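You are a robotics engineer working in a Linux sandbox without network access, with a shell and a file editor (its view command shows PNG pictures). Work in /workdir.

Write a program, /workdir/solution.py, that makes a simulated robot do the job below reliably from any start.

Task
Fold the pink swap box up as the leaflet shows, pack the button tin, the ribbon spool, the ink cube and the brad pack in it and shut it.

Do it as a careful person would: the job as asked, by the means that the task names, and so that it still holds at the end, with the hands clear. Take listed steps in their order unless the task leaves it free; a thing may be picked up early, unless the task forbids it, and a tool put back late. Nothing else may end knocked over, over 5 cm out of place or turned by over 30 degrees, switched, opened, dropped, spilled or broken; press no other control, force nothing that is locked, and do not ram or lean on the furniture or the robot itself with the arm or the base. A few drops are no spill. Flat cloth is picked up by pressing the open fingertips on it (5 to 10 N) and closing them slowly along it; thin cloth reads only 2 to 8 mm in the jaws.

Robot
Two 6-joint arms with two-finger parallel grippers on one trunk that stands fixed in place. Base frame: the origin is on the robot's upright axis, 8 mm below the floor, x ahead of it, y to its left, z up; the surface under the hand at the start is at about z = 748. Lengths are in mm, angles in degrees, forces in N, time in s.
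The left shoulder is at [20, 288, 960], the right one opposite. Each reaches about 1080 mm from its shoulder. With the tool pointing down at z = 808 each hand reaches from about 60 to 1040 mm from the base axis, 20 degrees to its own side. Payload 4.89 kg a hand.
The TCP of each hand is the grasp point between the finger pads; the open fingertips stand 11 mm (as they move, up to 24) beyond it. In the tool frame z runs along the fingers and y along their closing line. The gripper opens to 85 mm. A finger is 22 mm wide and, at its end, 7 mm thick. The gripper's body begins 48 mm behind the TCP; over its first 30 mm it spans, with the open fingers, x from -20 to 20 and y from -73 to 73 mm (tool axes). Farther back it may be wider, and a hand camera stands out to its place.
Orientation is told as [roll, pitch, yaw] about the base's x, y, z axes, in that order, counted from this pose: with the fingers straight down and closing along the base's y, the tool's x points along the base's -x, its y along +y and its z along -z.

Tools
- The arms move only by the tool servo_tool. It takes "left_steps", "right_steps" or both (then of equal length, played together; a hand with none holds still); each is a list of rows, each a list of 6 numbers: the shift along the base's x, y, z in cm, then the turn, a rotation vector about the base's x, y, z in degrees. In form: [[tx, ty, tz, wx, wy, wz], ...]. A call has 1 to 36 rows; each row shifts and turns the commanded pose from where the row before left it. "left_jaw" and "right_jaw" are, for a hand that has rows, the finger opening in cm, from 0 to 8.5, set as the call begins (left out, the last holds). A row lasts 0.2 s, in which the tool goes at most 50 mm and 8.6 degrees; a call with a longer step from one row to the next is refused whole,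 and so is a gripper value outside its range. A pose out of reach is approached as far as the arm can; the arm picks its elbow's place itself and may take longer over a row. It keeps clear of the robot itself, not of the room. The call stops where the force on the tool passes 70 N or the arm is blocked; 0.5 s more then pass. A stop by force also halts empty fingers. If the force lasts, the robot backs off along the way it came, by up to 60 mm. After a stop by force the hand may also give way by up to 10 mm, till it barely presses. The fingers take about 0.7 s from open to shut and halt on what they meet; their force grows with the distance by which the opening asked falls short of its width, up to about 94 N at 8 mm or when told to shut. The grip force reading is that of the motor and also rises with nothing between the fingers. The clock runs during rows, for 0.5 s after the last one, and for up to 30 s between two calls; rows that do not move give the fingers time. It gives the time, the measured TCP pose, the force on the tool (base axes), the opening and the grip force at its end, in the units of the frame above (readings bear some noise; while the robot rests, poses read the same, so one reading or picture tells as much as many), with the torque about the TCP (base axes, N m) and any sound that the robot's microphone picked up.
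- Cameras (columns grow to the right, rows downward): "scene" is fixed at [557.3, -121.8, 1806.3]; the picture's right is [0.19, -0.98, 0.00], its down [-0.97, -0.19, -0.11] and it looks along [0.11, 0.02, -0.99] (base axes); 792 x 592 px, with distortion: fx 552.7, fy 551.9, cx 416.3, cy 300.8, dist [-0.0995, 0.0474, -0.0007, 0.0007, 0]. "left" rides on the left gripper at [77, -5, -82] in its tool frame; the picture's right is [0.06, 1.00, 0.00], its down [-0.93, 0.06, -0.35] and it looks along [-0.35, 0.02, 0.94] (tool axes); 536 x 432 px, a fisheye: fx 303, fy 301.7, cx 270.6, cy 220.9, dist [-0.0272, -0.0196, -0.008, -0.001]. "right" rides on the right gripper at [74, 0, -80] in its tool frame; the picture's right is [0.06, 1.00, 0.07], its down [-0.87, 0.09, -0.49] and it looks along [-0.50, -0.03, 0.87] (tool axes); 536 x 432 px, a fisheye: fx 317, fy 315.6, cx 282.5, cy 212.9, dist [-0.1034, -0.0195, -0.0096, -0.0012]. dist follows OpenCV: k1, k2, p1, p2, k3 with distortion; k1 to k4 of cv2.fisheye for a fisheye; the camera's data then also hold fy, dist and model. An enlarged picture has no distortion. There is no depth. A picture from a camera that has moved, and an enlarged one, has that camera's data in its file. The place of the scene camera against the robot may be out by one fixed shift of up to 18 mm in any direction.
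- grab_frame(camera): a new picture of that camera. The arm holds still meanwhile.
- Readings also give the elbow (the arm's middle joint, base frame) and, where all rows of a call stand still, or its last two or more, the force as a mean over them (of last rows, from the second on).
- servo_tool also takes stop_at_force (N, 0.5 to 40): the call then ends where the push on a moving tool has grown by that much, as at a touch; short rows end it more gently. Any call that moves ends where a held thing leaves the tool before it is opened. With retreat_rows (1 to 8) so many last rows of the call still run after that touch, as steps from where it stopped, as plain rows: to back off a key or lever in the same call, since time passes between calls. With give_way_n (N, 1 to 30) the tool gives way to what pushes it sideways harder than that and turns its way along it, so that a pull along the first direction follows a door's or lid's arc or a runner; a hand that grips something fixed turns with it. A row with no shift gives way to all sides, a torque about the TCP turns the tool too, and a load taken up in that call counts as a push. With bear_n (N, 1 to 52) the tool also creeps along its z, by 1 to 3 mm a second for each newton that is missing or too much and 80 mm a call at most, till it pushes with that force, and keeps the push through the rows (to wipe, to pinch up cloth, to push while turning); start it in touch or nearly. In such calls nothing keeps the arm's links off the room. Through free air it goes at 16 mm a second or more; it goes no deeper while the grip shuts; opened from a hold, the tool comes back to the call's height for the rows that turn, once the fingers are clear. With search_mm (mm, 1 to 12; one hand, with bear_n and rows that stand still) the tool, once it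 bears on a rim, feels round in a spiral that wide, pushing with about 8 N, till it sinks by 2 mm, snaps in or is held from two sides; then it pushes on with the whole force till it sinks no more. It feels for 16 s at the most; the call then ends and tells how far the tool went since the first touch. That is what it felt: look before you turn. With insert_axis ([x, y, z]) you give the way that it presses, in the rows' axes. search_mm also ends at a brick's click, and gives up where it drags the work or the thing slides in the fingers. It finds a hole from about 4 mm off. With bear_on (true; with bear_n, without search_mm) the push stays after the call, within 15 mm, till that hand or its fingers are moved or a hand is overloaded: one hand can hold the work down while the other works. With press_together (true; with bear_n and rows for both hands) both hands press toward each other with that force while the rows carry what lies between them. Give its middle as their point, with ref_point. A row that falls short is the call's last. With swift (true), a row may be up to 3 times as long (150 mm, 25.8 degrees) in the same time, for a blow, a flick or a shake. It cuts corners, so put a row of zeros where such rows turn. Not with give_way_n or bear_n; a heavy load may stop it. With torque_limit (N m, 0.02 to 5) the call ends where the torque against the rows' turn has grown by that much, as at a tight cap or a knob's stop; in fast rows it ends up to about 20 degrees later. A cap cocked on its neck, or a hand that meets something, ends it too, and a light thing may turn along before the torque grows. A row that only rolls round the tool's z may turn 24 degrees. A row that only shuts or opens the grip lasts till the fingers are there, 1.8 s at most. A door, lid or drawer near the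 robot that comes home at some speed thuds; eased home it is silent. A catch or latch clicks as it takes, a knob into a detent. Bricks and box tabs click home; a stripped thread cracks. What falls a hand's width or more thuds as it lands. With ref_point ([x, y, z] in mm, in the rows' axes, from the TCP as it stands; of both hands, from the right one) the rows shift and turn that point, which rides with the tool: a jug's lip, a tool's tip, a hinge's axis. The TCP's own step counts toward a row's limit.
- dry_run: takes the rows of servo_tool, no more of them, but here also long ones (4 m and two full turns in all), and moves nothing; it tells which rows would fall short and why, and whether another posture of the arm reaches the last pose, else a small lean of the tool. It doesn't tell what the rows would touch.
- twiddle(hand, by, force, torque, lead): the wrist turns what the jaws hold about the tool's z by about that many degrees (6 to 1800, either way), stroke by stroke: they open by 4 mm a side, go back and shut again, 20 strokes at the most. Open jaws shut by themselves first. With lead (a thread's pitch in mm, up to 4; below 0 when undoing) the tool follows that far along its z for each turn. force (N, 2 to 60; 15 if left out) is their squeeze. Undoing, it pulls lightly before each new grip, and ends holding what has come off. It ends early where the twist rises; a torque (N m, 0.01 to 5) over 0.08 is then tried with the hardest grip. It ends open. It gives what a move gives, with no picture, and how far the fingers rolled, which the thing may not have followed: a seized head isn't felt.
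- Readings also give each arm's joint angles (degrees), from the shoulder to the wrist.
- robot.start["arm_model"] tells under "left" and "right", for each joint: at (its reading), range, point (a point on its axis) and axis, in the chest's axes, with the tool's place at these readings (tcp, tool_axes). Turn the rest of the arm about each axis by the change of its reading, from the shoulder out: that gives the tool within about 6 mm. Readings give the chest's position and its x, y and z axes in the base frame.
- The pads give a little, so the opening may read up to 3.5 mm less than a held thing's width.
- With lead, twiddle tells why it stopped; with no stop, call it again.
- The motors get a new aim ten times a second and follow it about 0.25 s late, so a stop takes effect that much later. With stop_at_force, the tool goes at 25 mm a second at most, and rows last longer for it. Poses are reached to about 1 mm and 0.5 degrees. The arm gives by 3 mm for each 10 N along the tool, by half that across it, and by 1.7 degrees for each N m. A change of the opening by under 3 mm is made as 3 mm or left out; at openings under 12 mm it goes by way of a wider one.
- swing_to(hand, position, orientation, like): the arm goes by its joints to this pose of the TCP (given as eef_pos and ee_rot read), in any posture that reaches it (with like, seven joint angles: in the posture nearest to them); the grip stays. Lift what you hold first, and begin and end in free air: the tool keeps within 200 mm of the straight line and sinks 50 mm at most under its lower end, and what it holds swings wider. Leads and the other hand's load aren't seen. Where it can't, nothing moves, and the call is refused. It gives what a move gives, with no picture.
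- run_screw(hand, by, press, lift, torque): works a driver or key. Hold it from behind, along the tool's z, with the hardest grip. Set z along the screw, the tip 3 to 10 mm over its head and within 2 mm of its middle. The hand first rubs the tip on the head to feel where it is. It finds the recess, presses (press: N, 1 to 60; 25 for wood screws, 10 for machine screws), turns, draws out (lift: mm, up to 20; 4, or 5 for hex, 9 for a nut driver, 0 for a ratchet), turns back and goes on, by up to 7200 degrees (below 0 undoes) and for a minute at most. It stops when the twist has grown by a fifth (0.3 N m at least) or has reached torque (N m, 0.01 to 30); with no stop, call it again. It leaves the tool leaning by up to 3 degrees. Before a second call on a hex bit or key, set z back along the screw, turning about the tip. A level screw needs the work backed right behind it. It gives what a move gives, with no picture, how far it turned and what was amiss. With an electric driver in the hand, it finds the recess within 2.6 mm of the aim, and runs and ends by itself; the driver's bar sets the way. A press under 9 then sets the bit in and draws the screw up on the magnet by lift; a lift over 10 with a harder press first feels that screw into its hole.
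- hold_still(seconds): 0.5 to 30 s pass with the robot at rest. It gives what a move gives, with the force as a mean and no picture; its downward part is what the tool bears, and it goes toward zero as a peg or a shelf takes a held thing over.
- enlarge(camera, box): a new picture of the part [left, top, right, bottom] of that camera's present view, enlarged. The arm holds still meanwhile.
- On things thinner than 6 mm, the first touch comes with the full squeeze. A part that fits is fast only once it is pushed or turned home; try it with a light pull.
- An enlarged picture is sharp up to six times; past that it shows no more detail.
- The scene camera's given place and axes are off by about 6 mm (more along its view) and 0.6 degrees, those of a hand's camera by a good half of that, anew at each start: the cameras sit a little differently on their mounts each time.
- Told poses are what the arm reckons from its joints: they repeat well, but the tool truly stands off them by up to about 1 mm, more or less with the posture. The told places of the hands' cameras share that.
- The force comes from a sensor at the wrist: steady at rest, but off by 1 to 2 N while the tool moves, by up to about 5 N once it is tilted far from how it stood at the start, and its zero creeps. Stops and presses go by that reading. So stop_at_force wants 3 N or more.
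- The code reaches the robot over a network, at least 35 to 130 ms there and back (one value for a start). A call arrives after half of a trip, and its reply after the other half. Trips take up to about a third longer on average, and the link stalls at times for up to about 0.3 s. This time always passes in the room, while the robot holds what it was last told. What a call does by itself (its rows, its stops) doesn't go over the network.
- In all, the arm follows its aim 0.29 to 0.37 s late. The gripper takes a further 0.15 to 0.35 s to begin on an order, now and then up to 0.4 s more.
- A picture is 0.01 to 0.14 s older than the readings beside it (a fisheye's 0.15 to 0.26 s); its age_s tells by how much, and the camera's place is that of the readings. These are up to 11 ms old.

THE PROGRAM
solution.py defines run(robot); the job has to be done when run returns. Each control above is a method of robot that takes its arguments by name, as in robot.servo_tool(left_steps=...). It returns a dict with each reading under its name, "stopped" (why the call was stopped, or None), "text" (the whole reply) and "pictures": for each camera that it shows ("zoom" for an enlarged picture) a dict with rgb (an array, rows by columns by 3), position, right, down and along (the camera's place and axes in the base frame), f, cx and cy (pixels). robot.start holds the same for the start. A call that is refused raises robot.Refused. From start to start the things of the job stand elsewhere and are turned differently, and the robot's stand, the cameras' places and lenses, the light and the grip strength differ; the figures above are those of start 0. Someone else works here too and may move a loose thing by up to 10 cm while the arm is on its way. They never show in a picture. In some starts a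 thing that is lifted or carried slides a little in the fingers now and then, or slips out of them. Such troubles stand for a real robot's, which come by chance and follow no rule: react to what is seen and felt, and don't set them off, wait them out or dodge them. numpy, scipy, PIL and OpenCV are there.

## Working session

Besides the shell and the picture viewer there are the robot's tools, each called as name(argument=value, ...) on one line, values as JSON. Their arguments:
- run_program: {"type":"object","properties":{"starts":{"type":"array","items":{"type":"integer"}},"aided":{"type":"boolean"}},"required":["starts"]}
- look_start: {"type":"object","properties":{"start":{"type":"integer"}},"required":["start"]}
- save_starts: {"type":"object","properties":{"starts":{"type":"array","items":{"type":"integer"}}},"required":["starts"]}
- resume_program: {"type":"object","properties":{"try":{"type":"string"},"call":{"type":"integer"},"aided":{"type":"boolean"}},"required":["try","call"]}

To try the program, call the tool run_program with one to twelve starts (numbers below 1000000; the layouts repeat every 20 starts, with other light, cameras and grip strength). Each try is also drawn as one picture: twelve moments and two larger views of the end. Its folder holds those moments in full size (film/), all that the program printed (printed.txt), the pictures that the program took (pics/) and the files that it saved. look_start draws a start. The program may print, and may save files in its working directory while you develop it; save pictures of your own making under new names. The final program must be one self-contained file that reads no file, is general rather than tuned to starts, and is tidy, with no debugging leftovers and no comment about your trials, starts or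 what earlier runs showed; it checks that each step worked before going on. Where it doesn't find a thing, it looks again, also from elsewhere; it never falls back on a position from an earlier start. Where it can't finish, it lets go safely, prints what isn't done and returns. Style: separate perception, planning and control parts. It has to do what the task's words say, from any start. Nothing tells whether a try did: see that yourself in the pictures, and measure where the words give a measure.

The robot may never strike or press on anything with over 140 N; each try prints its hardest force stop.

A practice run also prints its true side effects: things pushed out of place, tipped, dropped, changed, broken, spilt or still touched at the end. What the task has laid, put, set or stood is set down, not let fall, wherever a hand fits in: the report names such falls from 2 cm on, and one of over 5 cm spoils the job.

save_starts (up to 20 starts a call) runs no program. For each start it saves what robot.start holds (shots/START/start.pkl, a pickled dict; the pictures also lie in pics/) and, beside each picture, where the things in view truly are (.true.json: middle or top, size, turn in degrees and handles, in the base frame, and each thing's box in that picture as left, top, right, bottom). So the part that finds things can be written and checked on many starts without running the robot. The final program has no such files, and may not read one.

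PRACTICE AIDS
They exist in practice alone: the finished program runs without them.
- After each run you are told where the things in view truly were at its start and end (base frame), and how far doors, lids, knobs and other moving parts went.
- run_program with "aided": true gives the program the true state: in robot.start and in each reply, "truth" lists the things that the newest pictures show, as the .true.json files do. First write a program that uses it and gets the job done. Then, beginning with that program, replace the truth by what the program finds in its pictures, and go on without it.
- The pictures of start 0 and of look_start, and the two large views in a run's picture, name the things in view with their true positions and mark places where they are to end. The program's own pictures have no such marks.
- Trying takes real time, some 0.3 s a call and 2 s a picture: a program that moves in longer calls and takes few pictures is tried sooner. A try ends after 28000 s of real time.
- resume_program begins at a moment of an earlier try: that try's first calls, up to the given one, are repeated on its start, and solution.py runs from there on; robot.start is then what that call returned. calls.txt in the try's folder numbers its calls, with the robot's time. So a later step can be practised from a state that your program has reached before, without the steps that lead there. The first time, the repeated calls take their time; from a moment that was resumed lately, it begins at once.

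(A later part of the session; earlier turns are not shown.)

```bash
cd /workdir && cat dev/ops0.py dev/ops1.py; cat solution.py | tail -40
```

```text
import time,copy
Z0=747.7
def turned(B,phi):
    F=copy.copy(B);F.R=B.R@rot([0,0,1],phi);return F
OTHER={'left':'right','right':'left'}
def side(b,B,h,phi,dwell):
    F=turned(B,phi);o=OTHER[h];cam=180-phi;sg=1 if phi==0 else -1;key='rs' if phi==0 else 'ls'
    L=lean(180,20,cam);Rr=lean(0,0,cam);off=(11*sg,0,18.8)
    def rep(t,k=key): print(t,(F.R.T@b.f(h)),ang(b.r['truth'],k),end=' | ')
    b.go({k:[(b.cmd[k][0]*[1,1,0]+[0,0,Z0+110],b.cmd[k][1])] for k in OTHER})
    b.go({o:[F.pose([-30,0,90],L),F.pose([-30,0,12],L)],h:[F.pose([150,0,90],Rr,off),F.pose([150,0,10],Rr,off)]},jaw={o:0,h:60})
    b.by(o,[0,0,-20],step=3,stop_at_force=4)
    hx=91.8
    A=(11*sg,33.5*sg,18.8);Bf=(11*sg,-33.5*sg,18.8)
    def at(a,yaw,roll,off,r=50.3-4,dz=0): return F.pose([hx+r*np.cos(np.radians(a)),off[1]*sg,z0+dz+r*np.sin(np.radians(a))],rot([0,0,1],yaw)@rot([1,0,0],roll)@Rr,off)
    z0=0
    b.go({h:[at(0,5,0,A,56,4)]})
    b.by(h,[0,0,-20],step=2,stop_at_force=4);z0=F.local(b.pose(h),A)[2]-0.2
    b.cmd[o]=b.pose(o);b.by(o,F.R@[-2,0,-12],step=5)
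    b.go({h:[at(0,5,0,A),at(0,5,0,A),at(7,5,4.5,A),at(7,0,4.5,A)]+[at(a,-5,4.5,Bf,dz=-5.2) for a in (7,20,30,45,60)]},step=4,turn=2.5);rep(60)
    def ar(a,r=36): return F.pose([hx+r*np.cos(np.radians(a))+1.5,0,1.5+r*np.sin(np.radians(a))],Rr,off)
    for d in dwell:
        b.go({h:[ar(x) for x in (90,105,120,135,144)]},step=15);rep('in')
        if d: t=time.time();b.r=b.robot.hold_still(seconds=d);b.n+=1;rep('%d real %.1f'%(d,time.time()-t))
        b.go({h:[ar(x) for x in (135,120,105,90)]+[F.pose([125,0,30],Rr,off)]},step=20);rep('rel');print()
    return F,Rr
def ears(b,F,Rr,h,dwell,keys):
  hx=91.5
  def rep(t): print(t,(F.R.T@b.f(h)),ang(b.r['truth'],keys),end=' | ')
  for s,dw in zip((1,-1),dwell):
    def ear(a,r=40,z=22,gap=0):
        a=np.radians(a);d=np.array([-np.sin(a),np.cos(a)]);n=np.array([np.cos(a),np.sin(a)])
        return F.pose([*(np.array([hx,78.3])+r*d+n*(1.5+gap+max(abs(n[0])*11+abs(n[1])*6,abs(n[0])*7+abs(n[1])*12)))*[1,s],z],Rr)
    b.by(h,[0,0,50],jaw={h:0})
    b.go({h:[ear(-30,z=70),ear(-30),ear(0)]+[ear(x) for x in range(0,61,15)]})
    for d in dw:
        b.go({h:[ear(x) for x in range(60,136,15)]});rep('in')
        if d: b.r=b.robot.hold_still(seconds=d);b.n+=1;rep(d)
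        b.go({h:[ear(x) for x in range(135,29,-15)]});rep('rel');print()
def tipl(g): return float(np.interp(g,[0,20,40,60,75,85],[23.7,23.9,22.2,18.8,14.8,11]))
def up(b,z): b.go({k:[(b.cmd[k][0]*[1,1,0]+[0,0,Z0+z],b.cmd[k][1])] for k in OTHER})
def lift(b,F,h,cam,hx,R,hold,L,keys,angs=((20,10),(30,20),(45,35),(60,45))):
    o=OTHER[h];sg=1 if cam==180 else -1;Rr=lean(0,0,cam)
    A=(11*sg,33.5*sg,18.8);Bf=(11*sg,-33.5*sg,18.8)
    def rep(t): print(t,(F.R.T@b.f(h)),ang(b.r['truth'],keys),end=' | ')
    def at(a,yaw,roll,off,r=R-4,dz=0,tilt=0): return F.pose([hx+r*np.cos(np.radians(a)),off[1]*sg+vo,z0+dz+r*np.sin(np.radians(a))],rot([0,0,1],yaw)@rot([1,0,0],roll)@lean(0,tilt,cam),off)
    z0=0;vo=12 if R<200 else 0
    b.go({o:[F.pose([*hold,90],L),F.pose([*hold,12],L)],h:[at(0,5,0,A,R+6,90),at(0,5,0,A,R+6,5)]},jaw={o:0,h:60})
    b.by(o,[0,0,-20],step=3,stop_at_force=4)
    b.by(h,[0,0,-20],step=2,stop_at_force=4);z0=F.local(b.pose(h),A)[2]-0.2
    b.cmd[o]=b.pose(o);b.by(o,F.R@[-2,0,-12],step=5)
    a0=np.degrees(8/R)
    b.go({h:[at(0,5,0,A)]},step=4);rep(0)
    b.go({h:[at(a0,5,6,A)]},step=4,turn=2.5);rep('A')
    b.go({h:[at(a0,0,6,A),at(a0,-5,6,Bf,dz=-7,r=R-6)]},step=4,turn=2.5);rep('B')
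    for a,t in angs:
        b.go({h:[at(a,-5,6,Bf,dz=-7,tilt=t,r=R-8)]},step=8,turn=4);rep(a)
def front(b,B,h):
    F=turned(B,-90);keys='fw wt iw rs ls rfe lfe';o=OTHER[h]
    def rep(t): print(t,(F.R.T@b.f(h)),ang(b.r['truth'],keys),b.r[h+'_opening'],b.r[h+'_grasp_force'])
    lift(b,F,h,0,81.5,106.5,(-50,0),lean(180,25,270),'fw wt iw')
    off=(-11,0,18.8)
    b.go({h:[F.pose([98,0,62],lean(0,35,0),off),F.pose([83,0,42],lean(0,20,0),off)]},step=10);rep('up')
    b.snap(o,'f1')
    b.go({h:[F.pose([160,0,60],lean(0,20,0),off)]});rep('rel')
    def two(x,z,g,t): return F.pose([x,0,z],lean(0,t,270),(0,g/2*np.sign(-(lean(0,0,270)@[0,1,0])[0]),tipl(g)))
    b.go({h:[two(175,60,45,20)]},jaw={h:45})
    print('call',b.n)
    b.go({h:[two(135,70,45,20),two(89,88,45,20)]},step=15);rep('top')
    b.go({h:[two(70,86,45,20),two(52,75,45,20)]},step=10);rep('45')
    b.go({h:[two(43,63,45,20),two(41,53,45,20)]},step=10);rep('flat');b.snap(o,'f2')
    b.go({h:[two(40,38,45,10)]},step=8);rep('down')
    for g,z in ((37,28),(29,22),(21,18),(14,16),(9,16)):
        b.go({h:[two(83.5-g,z,g,0)]*2},jaw={h:g},step=8);rep(g)
    b.snap(o,'f3')
    b.go({h:[two(83.5-g,z,g,0)]*2},jaw={h:25});rep('open')
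    b.by(h,[0,0,70]);rep('clear');b.snap(o,'f4');b.snap(h,'f5')
def front(b,B,h):
    F=turned(B,-90);keys='fw wt iw rs ls rfe lfe';o=OTHER[h]
    def rep(t):
        print(t,(F.R.T@b.f(h)),ang(b.r['truth'],keys),b.r[h+'_opening'],b.r[h+'_grasp_force'])
        if np.linalg.norm(b.f(h))>25: b.snap(o,'f8');b.snap(h,'f9');raise Quit()
    lift(b,F,h,0,81.5,106.5,(-50,0),lean(180,25,300),'fw wt iw',angs=((15,0),))
    off=(-11,0,18.8);V=lean(0,0,0)
    for p in [(160,55),(135,80),(112,90),(84,93),(60,85),(46,72),(41,56),(44,42),(50,32)]:
        b.go({h:[F.pose([p[0],0,p[1]],V,off)]},step=12);rep(p)
    b.r=b.robot.hold_still(seconds=4);b.n+=1;rep('dwell')
    b.snap(o,'f1')
    b.go({h:[F.pose([p[0],0,p[1]],V,off) for p in [(44,50),(60,85),(100,105)]]},step=20);rep('rel')
    print('call',b.n)
    def two(x,z,g,t): return F.pose([x,0,z],lean(0,t,270),(0,g/2*np.sign(-(lean(0,0,270)@[0,1,0])[0]),tipl(g)))
    b.go({h:[two(125,105,45,20),two(125,70,45,20)]},jaw={h:45})
    b.go({h:[two(85,70,45,20)]},step=15);rep('top')
    b.go({h:[two(60,64,45,20)]},step=10);rep('45')
    b.go({h:[two(45,56,45,20),two(43,50,45,20)]},step=10);rep('flat');b.snap(o,'f2')
    b.go({h:[two(41,38,45,10)]},step=8);rep('down')
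    for g,z in ((37,28),(29,22),(21,18),(14,16),(9,16)):
        b.go({h:[two(83.5-g,z,g,0)]*2},jaw={h:g},step=8);rep(g)
    b.snap(o,'f3')
    b.go({h:[two(83.5-g,z,g,0)]*2},jaw={h:25});rep('open')
    b.by(h,[0,0,70]);rep('clear');b.snap(o,'f4');b.snap(h,'f5')
class Quit(Exception): pass
def run(robot):
    t=time.time();b=Bot(robot)
    try: main(b,robot)
    except Quit: print('QUIT')
    print(angles(b.r['truth']),b.n,time.time()-t)
    print(' '*3000)
def front(b,B,h):
    F=turned(B,-90);keys='fw wt iw rs ls rfe lfe';o=OTHER[h]
    def rep(t):
        print(t,(F.R.T@b.f(h))[::2],ang(b.r['truth'],keys),b.r[h+'_opening'],b.r[h+'_grasp_force'])
        if np.linalg.norm(b.f(h))>35: b.snap(o,'f8');b.snap(h,'f9');raise Quit()
    lift(b,F,h,0,81.5,106.5,(-50,0),lean(180,25,300),'fw wt iw',angs=((12,0),))
    off=(-11,0,18.8);V=lean(0,0,0)
    for p in [(163,43,0),(148,56,5),(132,63,10),(115,65,15),(98,72,10),(78,77,5),(58,72,0),(47,58,0)]:
        b.go({h:[F.pose([p[0],0,p[1]],lean(180,p[2],0),off)]},step=12);rep(p)
    b.r=b.robot.hold_still(seconds=4);b.n+=1;rep('dwell')
    b.snap(o,'f1')
    b.go({h:[F.pose([p[0],0,p[1]],V,off) for p in [(60,85),(100,110)]]},step=20);rep('rel')
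    print('call',b.n)
    def two(x,z,g,t): return F.pose([x,0,z],lean(0,t,270),(0,g/2*np.sign(-(lean(0,0,270)@[0,1,0])[0]),tipl(g)))
    b.go({h:[two(130,110,45,20),two(130,78,45,20)]},jaw={h:45})
    b.go({h:[two(85,80,45,20)]},step=15);rep('top')
    b.go({h:[two(58,72,45,20)]},step=10);rep('45')
    b.go({h:[two(47,56,45,20),two(44,50,45,20)]},step=10);rep('flat');b.snap(o,'f2')
    b.go({h:[two(41,42,45,10)]},step=8);rep('down')
    b.go({h:[two(39.5,34,45,0)]},step=8);rep('down')
    for g,z in ((37,28),(29,22),(21,18),(14,16),(9,16)):
        b.go({h:[two(83.5-g,z,g,0)]*2},jaw={h:g},step=8);rep(g)
    b.snap(o,'f3')
    b.go({h:[two(83.5-g,z,g,0)]*2},jaw={h:25});rep('open')
    b.by(h,[0,0,70]);rep('clear');b.snap(o,'f4');b.snap(h,'f5')
def walk(b,F,h,cam,hx,R,hold,L,keys,g=42,roll=10,yaw=6,push=4.5):
    o=OTHER[h];sg=1 if cam==180 else -1;V=lean(0,0,cam);w=g/2+7
    A=(11*sg,w*sg,tipl(g));Bf=(11*sg,-w*sg,tipl(g))
    def rep(t): print(t,(F.R.T@b.f(h)),ang(b.r['truth'],keys),end=' | ')
    def at(u,z,yw,rl,off): return F.pose([u,off[1]*sg,z0+z],rot([0,0,1],yw)@rot([1,0,0],rl)@V,off)
    z0=0
    b.go({o:[F.pose([*hold,90],L)]*(F.local(b.cmd[o])[2]>40 or b.cmd[o][0][2]>Z0+70).item()+[F.pose([*hold,12],L)],h:[at(hx+R+5,90,yaw,0,A),at(hx+R+5,5,yaw,0,A)]},jaw={o:0,h:g})
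    b.by(o,[0,0,-20],step=3,stop_at_force=4)
    b.by(h,[0,0,-20],step=2,stop_at_force=4);z0=F.local(b.pose(h),A)[2]-0.2
    b.cmd[o]=b.pose(o);b.by(o,F.R@[0,0,-14],step=5)
    rise=2*w*np.sin(np.radians(roll))+0.6;u=hx+np.sqrt(R*R-rise*rise)-push
    b.go({h:[at(hx+R+5,-2,yaw,0,A),at(hx+R-push,-2,yaw,0,A)]},step=3);rep(0);print(F.local(b.pose(h),A),end='')
    b.go({h:[at(u,rise,yaw,roll,A)]},step=4,turn=2.5);rep('A');print(F.local(b.pose(h),A),end='')
    b.go({h:[at(u,rise,0,roll,A)]},step=4,turn=2.5);rep('AB')
    p=F.local(b.cmd[h],Bf)
    b.go({h:[F.pose(p,rot([0,0,1],-yaw)@rot([1,0,0],roll)@V,Bf)]},step=4,turn=2.5);rep('B');print(p,z0)
    return p,Bf,V,z0
def chain(al,ph,s):
    wt=min(90,max(ph/2,ph-12));e=lambda a:np.exp(1j*np.radians(a))
    return 81.5+1.5j+50.2*e(al)+6.6*e(al+wt)+(s-1.5j)*e(al+ph)
def front(b,B,h):
    F=turned(B,-90);keys='fw wt iw rs ls rfe lfe';o=OTHER[h];g=42
    def rep(t):
        print(t,(F.R.T@b.f(h)),ang(b.r['truth'],keys),b.r[h+'_opening'],b.r[h+'_grasp_force'],b.n)
        if np.linalg.norm(b.f(h))>35: b.snap(o,'f8');b.snap(h,'f9');raise Quit()
    p,Bf,V,z0=walk(b,F,h,0,81.5,104,(-50,0),lean(180,25,300),'fw wt iw')
    ov=8;C=(Bf[0],np.sign(Bf[1])*(g/2+7),Bf[2]);v=F.local(b.cmd[h],C)[1]
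    def tip(al,ph):
        c=chain(al,ph,47.2)-1j*ov if al+ph<90 else chain(al,ph,47.2-ov)
        return [c.real-1.5*np.sin(np.radians(al+ph))-(2 if al+ph<40 else 0),v,c.imag]
    for a in [(6,12),(10,25),(14,42),(18,58),(24,72),(40,85),(60,92)]:
        b.go({h:[F.pose(tip(*a),rot([0,0,1],-6)@rot([1,0,0],10 if a[0]<12 else 0)@V,C)]},step=10,turn=4);rep(a)
    b.snap(o,'f1')
    b.go({h:[F.pose(tip(*a),rot([0,0,1],-y)@V,C) for y in range(10,91,8)]});rep('pivot')
    W=rot([0,0,1],-90)@V;D=(Bf[0],np.sign(Bf[1])*(g/2),Bf[2])
    b.go({h:[F.pose(tip(75,95),W,C)]},step=10);rep(75)
    b.go({h:[F.pose(tip(84,96),W,C)]},step=10);rep(84)
    b.snap(o,'f2');print(F.local(b.cmd[h],C),F.local(b.cmd[h],D))
def front(b,B,h):
    F=turned(B,-90);keys='fw wt iw rs ls rfe lfe';o=OTHER[h];g=42
    def rep(t):
        print(t,(F.R.T@b.f(h)),ang(b.r['truth'],keys),b.r[h+'_opening'],b.r[h+'_grasp_force'],b.n)
        if np.linalg.norm(b.f(h))>35: b.snap(o,'f8');b.snap(h,'f9');raise Quit()
    p,Bf,V,z0=walk(b,F,h,0,81.5,104,(-50,0),lean(180,25,300),'fw wt iw',push=5.5)
    print(boxs(b.r['truth']))
    K=rot([0,0,1],-6)@rot([1,0,0],10)@V
    for a in [(175,14),(168,28),(158,41),(146,52),(130,61),(112,67),(95,68)]:
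        b.go({h:[F.pose([a[0],p[1],a[1]],K,Bf)]},step=10,turn=4);rep(a)
    b.go({h:[F.pose([a[0],p[1],a[1]],K,Bf) for a in [(112,70),(150,70),(170,70)]]},step=20);rep('rel');print(boxs(b.r['truth']))
    def two(x,z,g,t): return F.pose([x,0,z],lean(0,t,270),(0,g/2*np.sign(-(lean(0,0,270)@[0,1,0])[0]),tipl(g)))
    g=55
    b.go({h:[two(170,60,g,10)]},jaw={h:g})
    for a in [(20,55),(25,75),(35,90),(50,97),(62,103),(72,104),(82,102)]:
        c=chain(*a,36);b.go({h:[two(c.real+6,c.imag-1.2,g,10)]},step=10);rep(a)
    print(F.local(b.cmd[h],(0,0,tipl(g))),c)
    b.snap(o,'f1')
    for g,z,t in ((47,46,10),(43,44,10),(43,34,5),(43,26,0),(35,21,0),(27,17,0),(19,14,0),(12,14,0),(8,14,0)):
        b.go({h:[two(83.5-g,z,g,t)]*2},jaw={h:g},step=8);rep((g,z))
    b.snap(o,'f3')
    b.go({h:[two(83.5-g,z,g,0)]*2},jaw={h:25});rep('open')
    b.by(h,[0,0,70]);rep('clear');b.snap(o,'f4');b.snap(h,'f5')
def front2(b,B,h):
    F=turned(B,-90);keys='fw wt iw rs ls rfe lfe';o=OTHER[h]
    def rep(t):
        print(t,(F.R.T@b.f(h)),ang(b.r['truth'],keys),b.r[h+'_opening'],b.r[h+'_grasp_force'],b.n)
        if np.linalg.norm(b.f(h))>35: b.snap(o,'f8');b.snap(h,'f9');raise Quit()
    def two(x,z,g,t): return F.pose([x,0,z],lean(0,t,270),(0,g/2*np.sign(-(lean(0,0,270)@[0,1,0])[0]),tipl(g)))
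    g=55
    b.go({h:[two(190,70,g,10),two(190,30,g,10)]},jaw={h:g})
    for a in [(10,35),(15,55),(22,75),(35,90),(50,97),(62,103),(72,104),(82,102)]:
        c=chain(*a,36);b.go({h:[two(c.real+6,c.imag-1.2,g,10)]},step=10);rep(a)
    print(F.local(b.cmd[h],(0,0,tipl(g))),c)
    b.snap(o,'f1')
    for g,z,t in ((47,46,10),(43,44,10),(43,34,5),(43,26,0),(35,21,0),(27,17,0),(19,14,0),(12,14,0),(8,14,0)):
        b.go({h:[two(83.5-g,z,g,t)]*2},jaw={h:g},step=8);rep((g,z))
    b.snap(o,'f3')
    b.go({h:[two(83.5-g,z,g,0)]*2},jaw={h:25});rep('open')
    b.by(h,[0,0,70]);rep('clear');b.snap(o,'f4');b.snap(h,'f5')
def side(b,B,h,phi,goals):
    F=turned(B,phi);o=OTHER[h];cam=180-phi;sg=1 if phi==0 else -1;key='rs' if phi==0 else 'ls'
    def rep(t,k=key): print(t,(F.R.T@b.f(h)),ang(b.r['truth'],k),end=' | ')
    up(b,110)
    p,Bf,V,z0=walk(b,F,h,cam,91.5,50.3,(-40,-24),lean(180,25,cam),key,push=4.5,roll=4.5,g=60,yaw=5)
    K=rot([0,0,1],-5)@rot([1,0,0],4.5)@V
    b.go({h:[F.pose([91.5+46*np.cos(np.radians(a)),p[1],46*np.sin(np.radians(a))-5],K,Bf) for a in (20,30,45,60)]},step=8);rep(60)
    off=(11*sg,0,23.7)
    def ar(a,r=40): return F.pose([91.5+r*np.cos(np.radians(a))+1.5*np.sin(np.radians(a)),0,1.5+r*np.sin(np.radians(a))-1.5*np.cos(np.radians(a))],V,off)
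    b.go({h:[F.pose([140,0,10],V,off)]*2},jaw={h:0})
    for gl in goals:
        b.go({h:[ar(x) for x in (30,45,60,75,90,105,120,135,150,gl)]},step=15);rep('in%d'%gl)
        q=F.local(b.pose(h),off);print(q,np.degrees(np.arctan2(q[2]-1.5,q[0]-91.5))+2.1)
        b.r=b.robot.hold_still(seconds=6);b.n+=1;rep('6s')
        b.go({h:[ar(x) for x in (150,135,120,105,90,70)]},step=20);rep('rel');print(boxs(b.r['truth']),b.n)
    return F,V
def ears(b,F,Rr,h,keys,top=148):
  hx=91.5
  def rep(t): print(t,(F.R.T@b.f(h)),ang(b.r['truth'],keys),end=' | ')
  for s in (1,-1):
    def ear(a,r=40,z=15,gap=0):
        a=np.radians(a);d=np.array([-np.sin(a),np.cos(a)]);n=np.array([np.cos(a),np.sin(a)])
        return F.pose([*(np.array([hx,78.3])+r*d+n*(1.5+gap+max(abs(n[0])*11+abs(n[1])*6,abs(n[0])*7+abs(n[1])*12)))*[1,s],z],Rr)
    b.by(h,[0,0,55],jaw={h:0})
    b.go({h:[ear(-65,z=70),ear(-65)]+[ear(x) for x in range(-45,1,15)]});rep(0)
    b.go({h:[ear(x) for x in range(15,46,15)]});rep(45)
    b.go({h:[ear(x) for x in [*range(60,136,15),top]]});rep('in')
    b.r=b.robot.hold_still(seconds=5);b.n+=1;rep(5)
    b.go({h:[ear(x) for x in range(135,59,-15)]});rep('rel');print()
def front(b,B,h):
    F=turned(B,-90);keys='fw wt iw rs ls rfe lfe';o=OTHER[h];g=42
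    def rep(t):
        print(t,(F.R.T@b.f(h)),ang(b.r['truth'],keys),b.r[h+'_opening'],b.r[h+'_grasp_force'],b.n)
        if np.linalg.norm(b.f(h))>25: b.snap(o,'f8');b.snap(h,'f9');raise Quit()
    p,Bf,V,z0=walk(b,F,h,0,81.5,104,(-50,-25),lean(180,25,300),'fw wt iw',push=4.5,roll=8)
    K=rot([0,0,1],-6)@rot([1,0,0],8)@V
    for a in [(175,14),(168,28),(158,48),(135,74),(112,86),(84,90),(60,84),(46,70),(41,56)]:
        b.go({h:[F.pose([a[0],p[1],a[1]],K if a[0]>140 else V,Bf)]},step=12,turn=4);rep(a)
    b.r=b.robot.hold_still(seconds=3);b.n+=1;rep(3)
    b.go({h:[F.pose([a[0],p[1],a[1]],V,Bf) for a in [(46,70),(60,84),(84,90),(112,86),(150,75)]]},step=20);rep('rel');print(boxs(b.r['truth']))
def front2(b,B,h):
    F=turned(B,-90);keys='fw wt iw rs ls rfe lfe';o=OTHER[h]
    def rep(t):
        print(t,(F.R.T@b.f(h)),ang(b.r['truth'],keys),b.r[h+'_opening'],b.r[h+'_grasp_force'],b.n)
        if np.linalg.norm(b.f(h))>25: b.snap(o,'f8');b.snap(h,'f9');raise Quit()
    def two(x,z,g,t): return F.pose([x,0,z],lean(0,t,270),(0,g/2*np.sign(-(lean(0,0,270)@[0,1,0])[0]),tipl(g)))
    g=55
    b.go({h:[two(150,75,g,20)]},jaw={h:g})
    for a in [(45,42),(60,55),(75,70),(87,85),(88,100)]:
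        c=chain(*a,38);b.go({h:[two(c.real+3,c.imag,g,20)]},step=10);rep(a)
    b.snap(h,'f1')
    for g,z,t in ((46,42,20),(44,34,15),(43,26,10),(35,21,5),(27,17,0),(19,14,0),(12,14,0),(8,14,0)):
        b.go({h:[two(83.5-g,z,g,t)]*2},jaw={h:g},step=8);rep((g,z))
    b.snap(o,'f3')
    b.go({h:[two(83.5-g,z,g,0)]*2},jaw={h:25});rep('open')
    b.by(h,[0,0,70]);rep('clear');b.snap(o,'f4');b.snap(h,'f5')
def shifted(F,d):
    G=copy.copy(F);G.c=F.c+F.R@np.array([*d,0.]);return G
def back(b,B,h):
    F=turned(B,90);keys='bw l lf rbe lbe';o=OTHER[h]
    def rep(t): print(t,(F.R.T@b.f(h)),ang(b.r['truth'],keys),b.n)
    up(b,110)
    p,Bf,V,z0=walk(b,F,h,0,81.5,245.5,(0,-25),lean(180,25,180),'bw l lf',push=4.5,roll=8)
    K=rot([0,0,1],-6)@rot([1,0,0],8)@V
    for a in (6,12,20,30,45,60,75,85,93):
        b.go({h:[F.pose([81.5+241*np.cos(np.radians(a)),p[1],241*np.sin(np.radians(a))-8-a/8],K if a<35 else V,Bf)]},step=20,turn=4);rep(a)
    b.go({h:[F.pose([81.5+241*np.cos(np.radians(a)),p[1],241*np.sin(np.radians(a))-8-a/8],V,Bf) for a in (75,60,45,35)]+[F.pose([310,0,130],V,Bf),F.pose([310,0,230],V,Bf)]});rep('rel')
def flapfold(b,F,h,cam,hx,R,hold,L,key,gl,g=46):
    o=OTHER[h];sg=1 if cam==180 else -1
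    def rep(t): print(t,(F.R.T@b.f(h)),ang(b.r['truth'],key),end=' | ')
    p,Bf,V,z0=walk(b,F,h,cam,hx,R,hold,L,key,push=4.5,roll=5,g=g,yaw=6)
    K=rot([0,0,1],-6)@rot([1,0,0],5)@V
    b.go({h:[F.pose([hx+(R-4.5)*np.cos(np.radians(a)),p[1],(R-4.5)*np.sin(np.radians(a))-5],K,Bf) for a in (20,30,45,60)]},step=8);rep(60)
    off=(11*sg,0,23.7)
    def ar(a,r=R-9): return F.pose([hx+r*np.cos(np.radians(a))+1.5*np.sin(np.radians(a)),0,1.5+r*np.sin(np.radians(a))-1.5*np.cos(np.radians(a))],V,off)
    b.go({h:[F.pose([hx+R,0,6],V,off)]*2},jaw={h:0})
    b.go({h:[ar(x) for x in (30,45,60,75,90,105,120,135,150,gl)]},step=15);rep('in%d'%gl)
    b.r=b.robot.hold_still(seconds=6);b.n+=1;rep('6s')
    b.go({h:[ar(x) for x in (150,135,120,105,90,70)]},step=20);rep('rel');print(boxs(b.r['truth']),b.n)
    b.by(h,[0,0,200])
def laydown(b,B,h,x,L):
    b.go({h:[B.pose([x,100,200],L)]+[B.pose([x,81.5+140*np.cos(np.radians(a)),4+140*np.sin(np.radians(a))],L) for a in (60,45,30,15,4)]},jaw={h:0},step=30)
    print('down',b.f(h),angles(b.r['truth']))
def back(b,B,h):
    F=turned(B,90);keys='bw l lf rbe lbe';o=OTHER[h]
    def rep(t): print(t,(F.R.T@b.f(h)),ang(b.r['truth'],keys),b.r[h+'_opening'],b.n)
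    up(b,110)
    p,Bf,V,z0=walk(b,F,h,0,81.5,245.5,(0,-25),lean(180,25,180),'bw l lf',push=4,roll=12,g=60,yaw=5)
    K=rot([0,0,1],-5)@rot([1,0,0],12)
    for a,r,t in ((8,242,0),(15,243.5,5),(25,244.5,10),(35,245,20),(50,243,20),(65,238,20),(80,232,15),(92,230,10)):
        b.go({h:[F.pose([81.5+r*np.cos(np.radians(a)),p[1],r*np.sin(np.radians(a))],K@lean(0,t,0),np.array(Bf)-[0,0,14])]},step=20,turn=4);rep(a)
    b.go({h:[F.pose([81.5+230*np.cos(np.radians(a)),p[1],230*np.sin(np.radians(a))],K@lean(0,15,0),np.array(Bf)-[0,0,14]) for a in (75,60,45,35)]+[F.pose([320,0,130],V,Bf),F.pose([320,0,230],V,Bf)]});rep('rel')
    return F
def pinchlid(b,B,h,cam):
    F=turned(B,90);keys='bw l lf rbe lbe';V=lean(0,0,cam)
    def rep(t): print(t,(F.R.T@b.f(h)),ang(b.r['truth'],keys),b.r[h+'_opening'],b.n)
    def at(a,dz,g=85): return F.pose([81.5+245*np.cos(np.radians(a))-g/2+1.5,0,245*np.sin(np.radians(a))-dz],V,(0,0,tipl(g)))
    b.go({h:[at(30,-100),at(30,5)]},jaw={h:85});rep('down')
    for a in (45,60,75,90): b.go({h:[at(a,25)]},step=25);rep(a)
    b.go({h:[at(85,25,40)]*3},jaw={h:40});rep(40)
    b.go({h:[at(88,25,15),at(88,60,15)]},jaw={h:15},step=12);rep(15)
    b.go({h:[at(89.5,62,3)]*4},jaw={h:0});rep(0)
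def spin(b,B,h,yaw):
    p,R=b.cmd[h];d=yaw-B.yaw;n=int(abs(d)/6)+1
    b.go({h:[(B.c+rot([0,0,1],d*k/n)@(p-B.c),rot([0,0,1],d*k/n)@R) for k in range(1,n+1)]})
    B.yaw=yaw;B.R=rot([0,0,1],yaw);print('spin',b.f(h),angles(b.r['truth']),b.r[h+'_joint angles'],b.n)
def wing(b,B,h,s):
    key='rlw' if s>0 else 'llw'
    def rep(t): print(t,(B.R.T@b.f(h)),ang(b.r['truth'],key+' l lf bw'),end=' | ')
    R=frame([-s*np.sin(np.radians(55)),0,-np.cos(np.radians(55))],[0,-1,0])
    def at(a,r=34,out=0):
        a=np.radians(a);n=np.array([np.sin(a),np.cos(a)]);d=np.array([np.cos(a),-np.sin(a)])
        q=np.array([87,81.5])+r*d+1.5*n+[3.5+out,11*np.clip(3*n[1],-1,1)]
        return B.pose([s*q[0],q[1],130+out*.7],R)
    b.go({h:[at(-20,out=90),at(-20)]},jaw={h:0});rep('at');print(B.local(b.pose(h)),b.r[h+'_joint angles'])
    for a in (30,60,90,120,150,165):
        b.go({h:[at(a-15),at(a)]},step=12);rep(a)
    b.r=b.robot.hold_still(seconds=5);b.n+=1;rep('5s');b.zoom(B.c+[0,0,150],200,'f%d'%(2+s))
    b.go({h:[at(a) for a in (150,130,110,90,70)]+[at(70,out=120)]},step=25);rep('rel');print(b.n)
    K=rot([0,0,1],-5)@rot([1,0,0],12)
    for a,r,t in ((8,242,0),(15,243.5,5),(25,244.5,10),(35,245,20),(50,243,20),(65,238,20),(80,232,15),(92,230,10)):
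        b.go({h:[F.pose([81.5+r*np.cos(np.radians(a)),p[1],r*np.sin(np.radians(a))],K@lean(0,t,0),np.array(Bf)-[0,0,14])]},step=20,turn=4);rep(a)
    b.go({h:[F.pose([81.5+230*np.cos(np.radians(a)),p[1],230*np.sin(np.radians(a))],K@lean(0,15,0),np.array(Bf)-[0,0,14]) for a in (75,60,45,35)]+[F.pose([320,0,130],V,Bf),F.pose([320,0,230],V,Bf)]});rep('rel')
    return F
def pinchlid(b,B,h,cam):
    F=turned(B,90);keys='bw l lf rbe lbe';V=lean(0,0,cam)
    def rep(t): print(t,(F.R.T@b.f(h)),ang(b.r['truth'],keys),b.r[h+'_opening'],b.n)
    def at(a,dz,g=85): return F.pose([81.5+245*np.cos(np.radians(a))-g/2+1.5,0,245*np.sin(np.radians(a))-dz],V,(0,0,tipl(g)))
    b.go({h:[at(30,-100),at(30,5)]},jaw={h:85});rep('down')
    for a in (45,60,75,90): b.go({h:[at(a,25)]},step=25);rep(a)
    b.go({h:[at(85,25,40)]*3},jaw={h:40});rep(40)
    b.go({h:[at(88,25,15),at(88,60,15)]},jaw={h:15},step=12);rep(15)
    b.go({h:[at(89.5,62,3)]*4},jaw={h:0});rep(0)
def spin(b,B,h,yaw):
    p,R=b.cmd[h];d=yaw-B.yaw;n=int(abs(d)/6)+1
    b.go({h:[(B.c+rot([0,0,1],d*k/n)@(p-B.c),rot([0,0,1],d*k/n)@R) for k in range(1,n+1)]})
    B.yaw=yaw;B.R=rot([0,0,1],yaw);print('spin',b.f(h),angles(b.r['truth']),b.r[h+'_joint angles'],b.n)
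def wing(b,B,h,s):
    key='rlw' if s>0 else 'llw'
    def rep(t): print(t,(B.R.T@b.f(h)),ang(b.r['truth'],key+' l lf bw'),end=' | ')
    R=frame([-s*np.sin(np.radians(55)),0,-np.cos(np.radians(55))],[0,-1,0])
    def at(a,r=34,out=0):
        a=np.radians(a);n=np.array([np.sin(a),np.cos(a)]);d=np.array([np.cos(a),-np.sin(a)])
        q=np.array([87,81.5])+r*d+1.5*n+[3.5+out,11*np.clip(3*n[1],-1,1)]
        return B.pose([s*q[0],q[1],130+out*.7],R)
    b.go({h:[at(-20,out=90),at(-20)]},jaw={h:0});rep('at');print(B.local(b.pose(h)),b.r[h+'_joint angles'])
    for a in (30,60,90,120,150,165):
        b.go({h:[at(a-15),at(a)]},step=12);rep(a)
    b.r=b.robot.hold_still(seconds=5);b.n+=1;rep('5s');b.zoom(B.c+[0,0,150],200,'f%d'%(2+s))
    b.go({h:[at(a) for a in (150,130,110,90,70)]+[at(70,out=120)]},step=25);rep('rel');print(b.n)
def main(b,robot):
    B=Box(b.r['truth'],Z0);print(B.c,B.yaw)
    b.cmd['left']=(b.cmd['left'][0]-[0,0,13],b.cmd['left'][1])
    back(b,B,'left');B=Box(b.r['truth'],Z0)
    pinchlid(b,B,'left',-90)
    b.by('right',[0,0,130]);b.go({'right':[(B.c+[-50,-330,260],lean(0,0,180))]})
    spin(b,B,'left',-85);wing(b,B,'right',1)
    spin(b,B,'left',50);wing(b,B,'right',-1)
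    spin(b,B,'left',0)
```

View /workdir/start0/pics/000_scene.png

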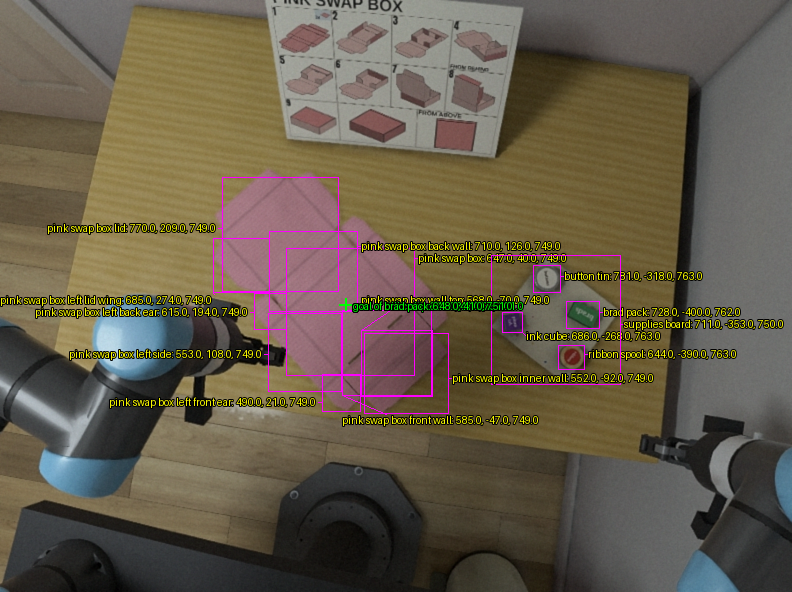

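View /workdir/dev/leaf.png

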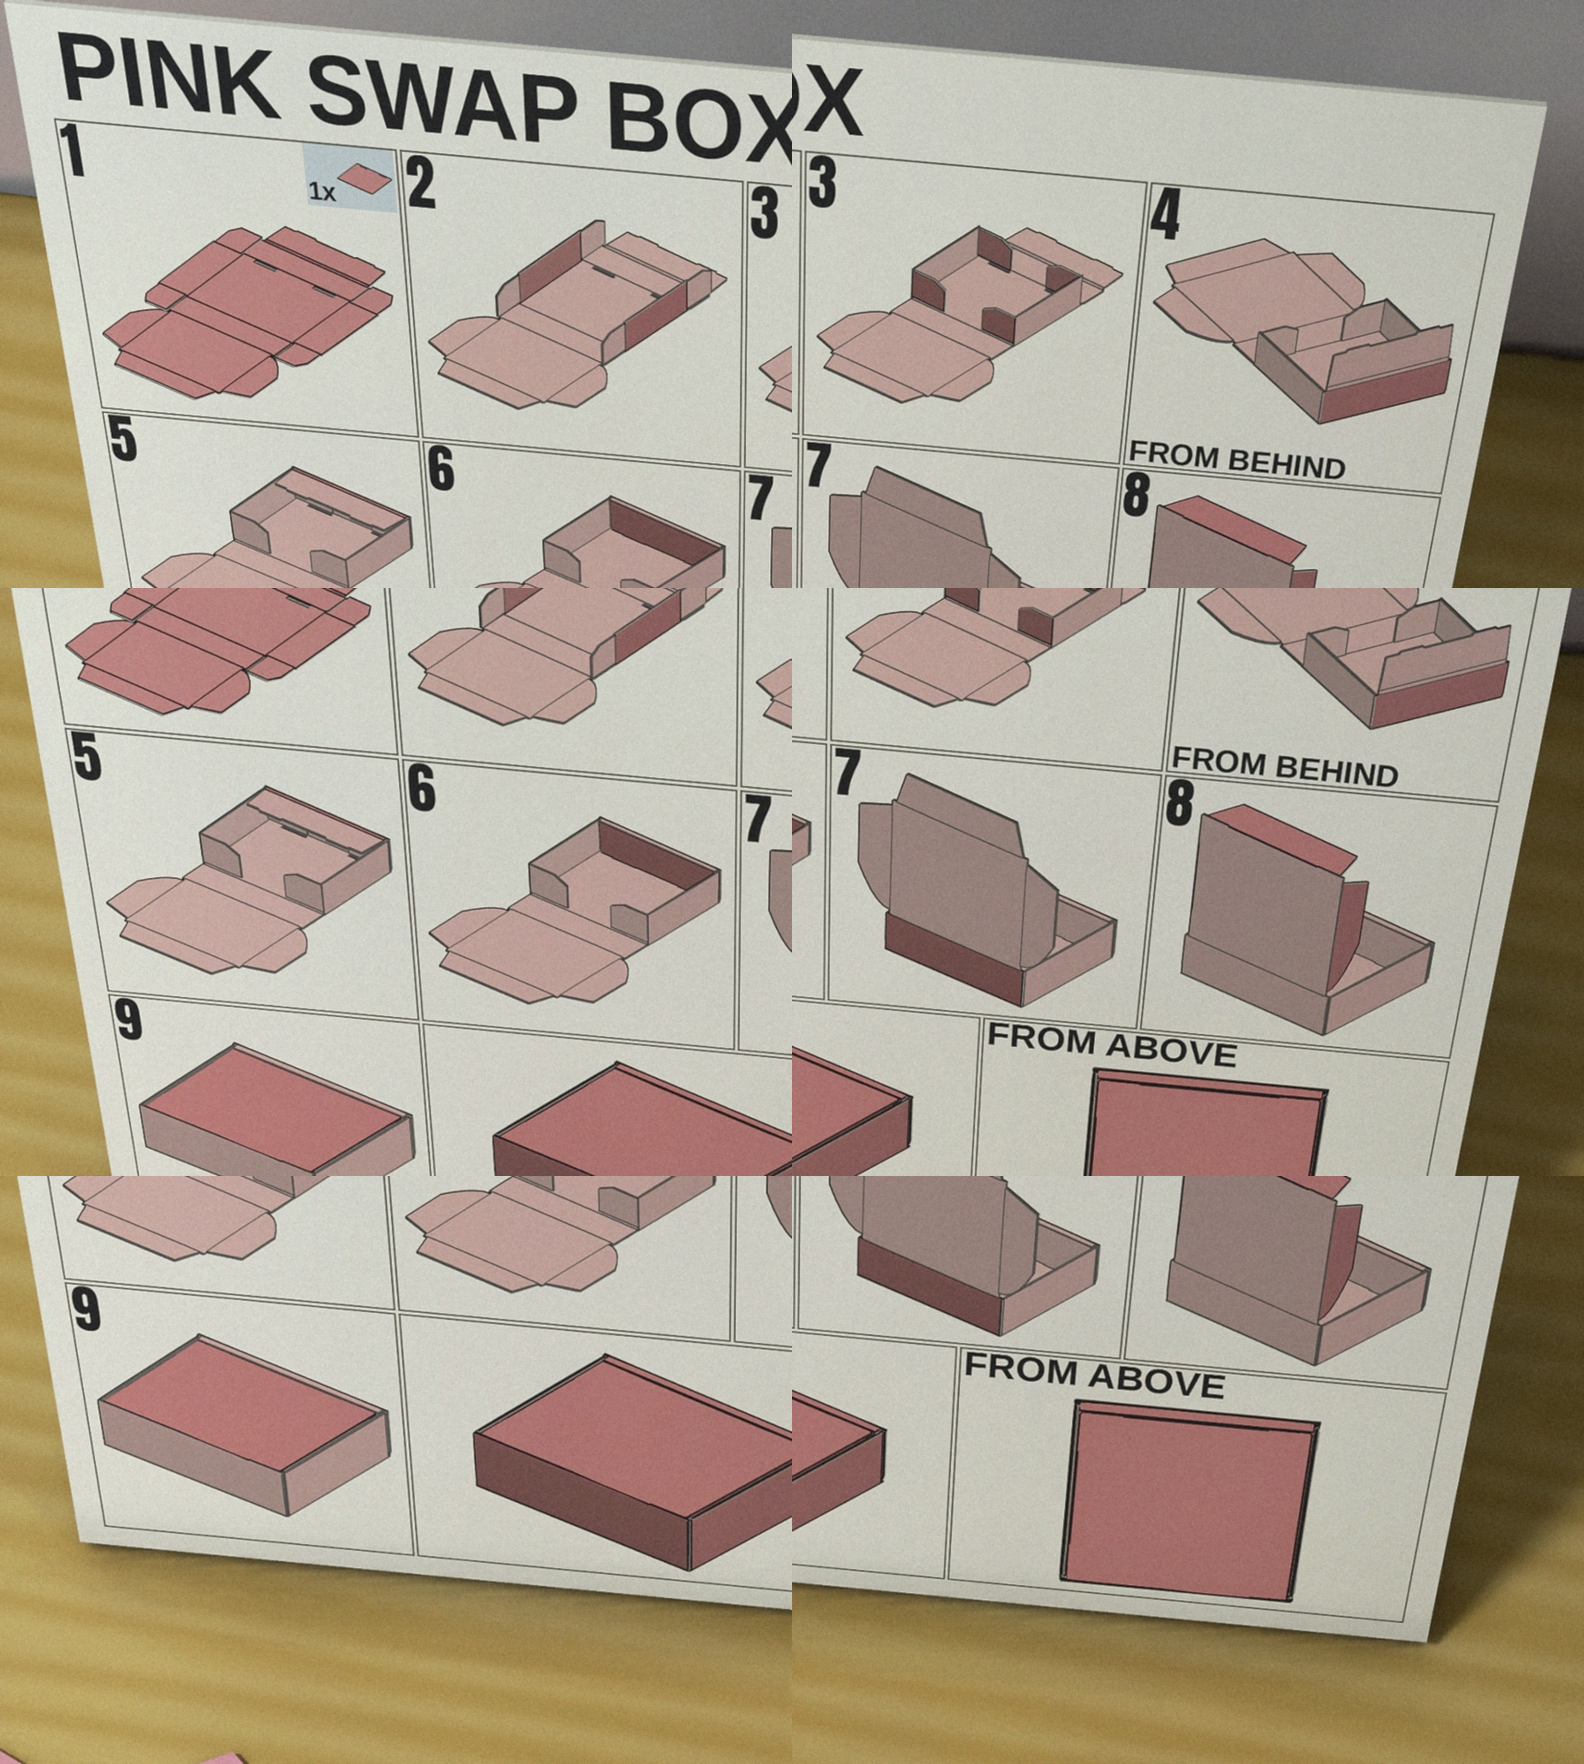

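```bash
cd /workdir && cat dev/tr.py; cat dev/lay.py; cat last.sh p.sh dev/mont.py; ls runs shots/0 shots/0/pics; python3 -c "
import json
d=json.load(open('shots/0/pics/000_scene.true.json'))
print(json.dumps(d)[:6000])
"
```

```text
import json,glob,pickle,numpy as np
def truth(s):
    d={}
    for f in sorted(glob.glob(f'/workdir/shots/{s}/pics/*.true.json')):
        for t in json.load(open(f))['things']: d[t['name']]=t
    return d
def start(s): return pickle.load(open(f'/workdir/shots/{s}/start.pkl','rb'))
ALL=list(range(23))+[33,38,57,111,1013,2018,5006]
ITEMS=['button tin','ribbon spool','ink cube','brad pack']
if __name__=='__main__':
  for s in sorted(ALL,key=lambda s:s%20):
    d=truth(s);b=d.get('pink swap box');c=np.array(b['centre'][:2]);st=start(s)
    it=np.array([d[n]['centre'][:2] for n in ITEMS if n in d]);bd=d.get('supplies board',{'centre':[0,0],'yaw':0})
    print(s,c.astype(int),int(b['yaw']),'z',int(b['foot_top_z'][0]),'dL,dR',int(np.hypot(*(c-[60,420]))),int(np.hypot(*(c-[60,-420]))),'items L',int(np.hypot(*(it-[60,420]).T).max()),'R',int(np.hypot(*(it-[60,-420]).T).min()),int(np.hypot(*(it-[60,-420]).T).max()),'board',[int(v) for v in bd['centre'][:2]],int(bd['yaw']),'cam',np.array(st['pictures']['scene']['position']).astype(int))
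import pickle,json,glob,numpy as np,cv2,sys
H=[(0,-185.5),(85.5,-185.5),(92.5,-131.7),(95.5,-137.5),(129.5,-137.5),(139.5,-119),(142,-78),(142,78),(139.5,119),(129.5,137.5),(87,138),(110,146),(129.5,184),(129.5,261),(87,281),(70,327),(0,327)]
O=np.array(H+[(-x,y) for x,y in H[::-1]])
def proj(c,P):
    d=P-np.array(c['position']);X=np.stack([d@c['right'],d@c['down'],d@c['along']],-1)
    K=np.array([[c['f'],0,c['cx']],[0,c.get('fy',c['f']),c['cy']],[0,0,1]])
    return cv2.projectPoints(X,np.zeros(3),np.zeros(3),K,np.array(c.get('dist',[0]*5),float))[0][:,0]
tiles=[]
for s in range(20):
    st=pickle.load(open(f'shots/{s}/start.pkl','rb'));c=st['pictures']['scene']
    tr=json.load(open(glob.glob(f'shots/{s}/pics/*scene*.true.json')[0]))['things']
    bx=[t for t in tr if t['name']=='pink swap box']
    if not bx:
        for f in glob.glob(f'shots/{s}/pics/*.true.json'):
            bx+=[t for t in json.load(open(f))['things'] if t['name']=='pink swap box']
    z=bx[0]['foot_top_z'][0] if bx else 740
    k=3.6;xs=np.arange(1300,150,-k);ys=np.arange(700,-700,-k);X,Y=np.meshgrid(xs,ys,indexing='ij')
    uv=proj(c,np.stack([X,Y,0*X+z],-1).reshape(-1,3)).reshape(*X.shape,2).astype('f')
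    im=cv2.remap(c['rgb'],uv[...,0],uv[...,1],1);im=(255*np.clip(im/np.percentile(im,99.5),0,1)**.8).astype('uint8')
    if bx:
        a=np.radians(bx[0]['yaw']);P=O@np.array([[np.cos(a),np.sin(a)],[-np.sin(a),np.cos(a)]])+bx[0]['centre'][:2]
        cv2.polylines(im,[np.stack([(700-P[:,1])/k,(1300-P[:,0])/k],-1).astype('i')],True,(0,255,255),1)
    cv2.putText(im,f"{s} {bx[0]['yaw'] if bx else ''}",(4,312),0,.55,(255,255,0),2);tiles.append(im)
cv2.imwrite('dev/m.png',np.vstack([np.hstack(tiles[i:i+5]) for i in range(0,20,5)])[...,::-1])
st=pickle.load(open('shots/0/start.pkl','rb'));print(json.dumps(st['arm_model']))
#!/bin/bash
ls -d /workdir/runs/* | sort -V | tail -${1:-1} | head -1
#!/bin/bash
d=$(/workdir/last.sh $1); echo $d; grep -v '^ *$' $d/printed.txt | cut -c1-600
import sys,glob,cv2,numpy as np,os
# usage: mont.py cols width files...
cols=int(sys.argv[1]);w=int(sys.argv[2]);fs=sys.argv[3:]
h=w*3//4;rows=(len(fs)+cols-1)//cols
M=np.zeros((rows*h,cols*w,3),'uint8')
for i,f in enumerate(fs):
    im=cv2.resize(cv2.imread(f),(w,h),interpolation=cv2.INTER_AREA)
    im=(255*np.clip(im/max(60,np.percentile(im,99.5)),0,1)**0.8).astype('uint8')
    cv2.putText(im,os.path.basename(f)[:-4],(4,16),0,0.55,(0,0,0),3);cv2.putText(im,os.path.basename(f)[:-4],(4,16),0,0.55,(255,255,255),1)
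    M[i//cols*h:i//cols*h+h,i%cols*w:i%cols*w+w]=im
cv2.imwrite('/workdir/dev/m.png',M)
runs:
002_start0
004_start0
005_start0
006_start0
007_start0
008_start0
009_start0
010_start0
010_start20
010_start7
011_start0
012_start0
013_start0
014_start0
015_start0
016_start0
017_start0
018_start0
019_start0
020_start0
021_start0
022_start0
023_start0
024_start0

shots/0:
pics
start.pkl

shots/0/pics:
000_left.json
000_left.png
000_left.true.json
000_right.json
000_right.png
000_right.true.json
000_scene.json
000_scene.png
000_scene.true.json
{"time_s": 0.0, "things": [{"name": "pink swap box", "centre": [647.0, 40.0, 749.0], "size": [183.0, 163.0, 3.0], "yaw": -36.0, "tilt": 0, "foot_top_z": [748.0, 751.0], "box": [286, 248, 414, 375]}, {"name": "button tin", "centre": [781.0, -318.0, 763.0], "size": [49.0, 49.0, 20.0], "yaw": -160.0, "tilt": 0, "foot_top_z": [753.0, 774.0], "box": [533, 265, 560, 292]}, {"name": "pink swap box inside", "top": [648.0, 41.0, 751.0], "size": [156.0, 126.0], "yaw": -36.0}, {"name": "ribbon spool", "centre": [644.0, -390.0, 763.0], "size": [44.0, 44.0, 19.0], "yaw": 150.0, "tilt": 0, "foot_top_z": [753.0, 773.0], "box": [558, 345, 584, 369]}, {"name": "ink cube", "centre": [686.0, -268.0, 763.0], "size": [32.0, 32.0, 20.0], "yaw": -159.0, "tilt": 0, "foot_top_z": [753.0, 773.0], "box": [502, 312, 522, 332]}, {"name": "brad pack", "centre": [728.0, -400.0, 762.0], "size": [51.0, 33.0, 17.0], "yaw": 73.0, "tilt": 0, "foot_top_z": [753.0, 770.0], "box": [566, 301, 599, 328]}, {"name": "pink swap box left side", "centre": [553.0, 108.0, 749.0], "moves": "turns", "axis": [0.59, 0.81, 0.0], "pivot": [573.0, 94.0, 749.0], "now": 0.0, "shut_open": [90.0, 0.0], "box": [268, 313, 341, 391]}, {"name": "pink swap box left back ear", "centre": [615.0, 194.0,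 749.0], "handles": [[636.0, 206.0, 749.0]], "moves": "turns", "axis": [0.81, -0.59, 0.0], "pivot": [598.0, 172.0, 749.0], "now": 0.0, "shut_open": [90.0, 0.0], "box": [254, 293, 286, 329]}, {"name": "pink swap box left front ear", "centre": [490.0, 21.0, 749.0], "handles": [[485.0, -3.0, 749.0]], "moves": "turns", "axis": [-0.81, 0.59, 0.0], "pivot": [507.0, 45.0, 749.0], "now": -0.0, "shut_open": [90.0, 0.0], "box": [322, 374, 360, 411]}, {"name": "pink swap box back wall", "centre": [710.0, 126.0, 749.0], "moves": "turns", "axis": [0.81, -0.59, 0.0], "pivot": [695.0, 106.0, 749.0], "now": -0.0, "shut_open": [90.0, 0.0], "box": [269, 231, 357, 311]}, {"name": "pink swap box front wall", "centre": [585.0, -47.0, 749.0], "moves": "turns", "axis": [-0.81, 0.59, 0.0], "pivot": [600.0, -26.0, 749.0], "now": -0.0, "shut_open": [90.0, 0.0], "box": [342, 310, 431, 395]}, {"name": "pink swap box left lid wing", "centre": [685.0, 274.0, 749.0], "handles": [[680.0, 292.0, 749.0]], "moves": "turns", "axis": [0.59, 0.81, 0.0], "pivot": [699.0, 260.0, 749.0], "now": 0.0, "shut_open": [90.0, 0.0], "box": [213, 238, 269, 292]}, {"name": "supplies board", "centre": [711.0, -353.0, 750.0], "size": [179.0, 179.0, 6.0], "yaw": 154.0, "tilt": 0, "foot_top_z": [748.0, 753.0], "box": [491, 255, 620, 384]}, {"name": "pink swap box wall top", "centre": [568.0, -70.0, 749.0], "moves": "turns", "axis": [-0.81, 0.59, 0.0], "pivot": [570.0, -67.0, 749.0], "now": -0.0, "shut_open": [90.0, 0.0], "box": [361, 330, 432, 396]}, {"name": "pink swap box inner wall", "centre": [552.0, -92.0, 749.0], "handles": [[542.0, -106.0, 749.0]], "moves": "turns", "axis": [-0.81, 0.59, 0.0], "pivot": [566.0, -72.0, 749.0], "now": -0.0, "shut_open": [90.0, 0.0], "box": [364, 333, 448, 413]}, {"name": "pink swap box lid",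 "centre": [770.0, 209.0, 749.0], "moves": "turns", "axis": [0.81, -0.59, 0.0], "pivot": [725.0, 147.0, 749.0], "now": 0.0, "shut_open": [90.0, 0.0], "box": [222, 177, 338, 291]}]}
```

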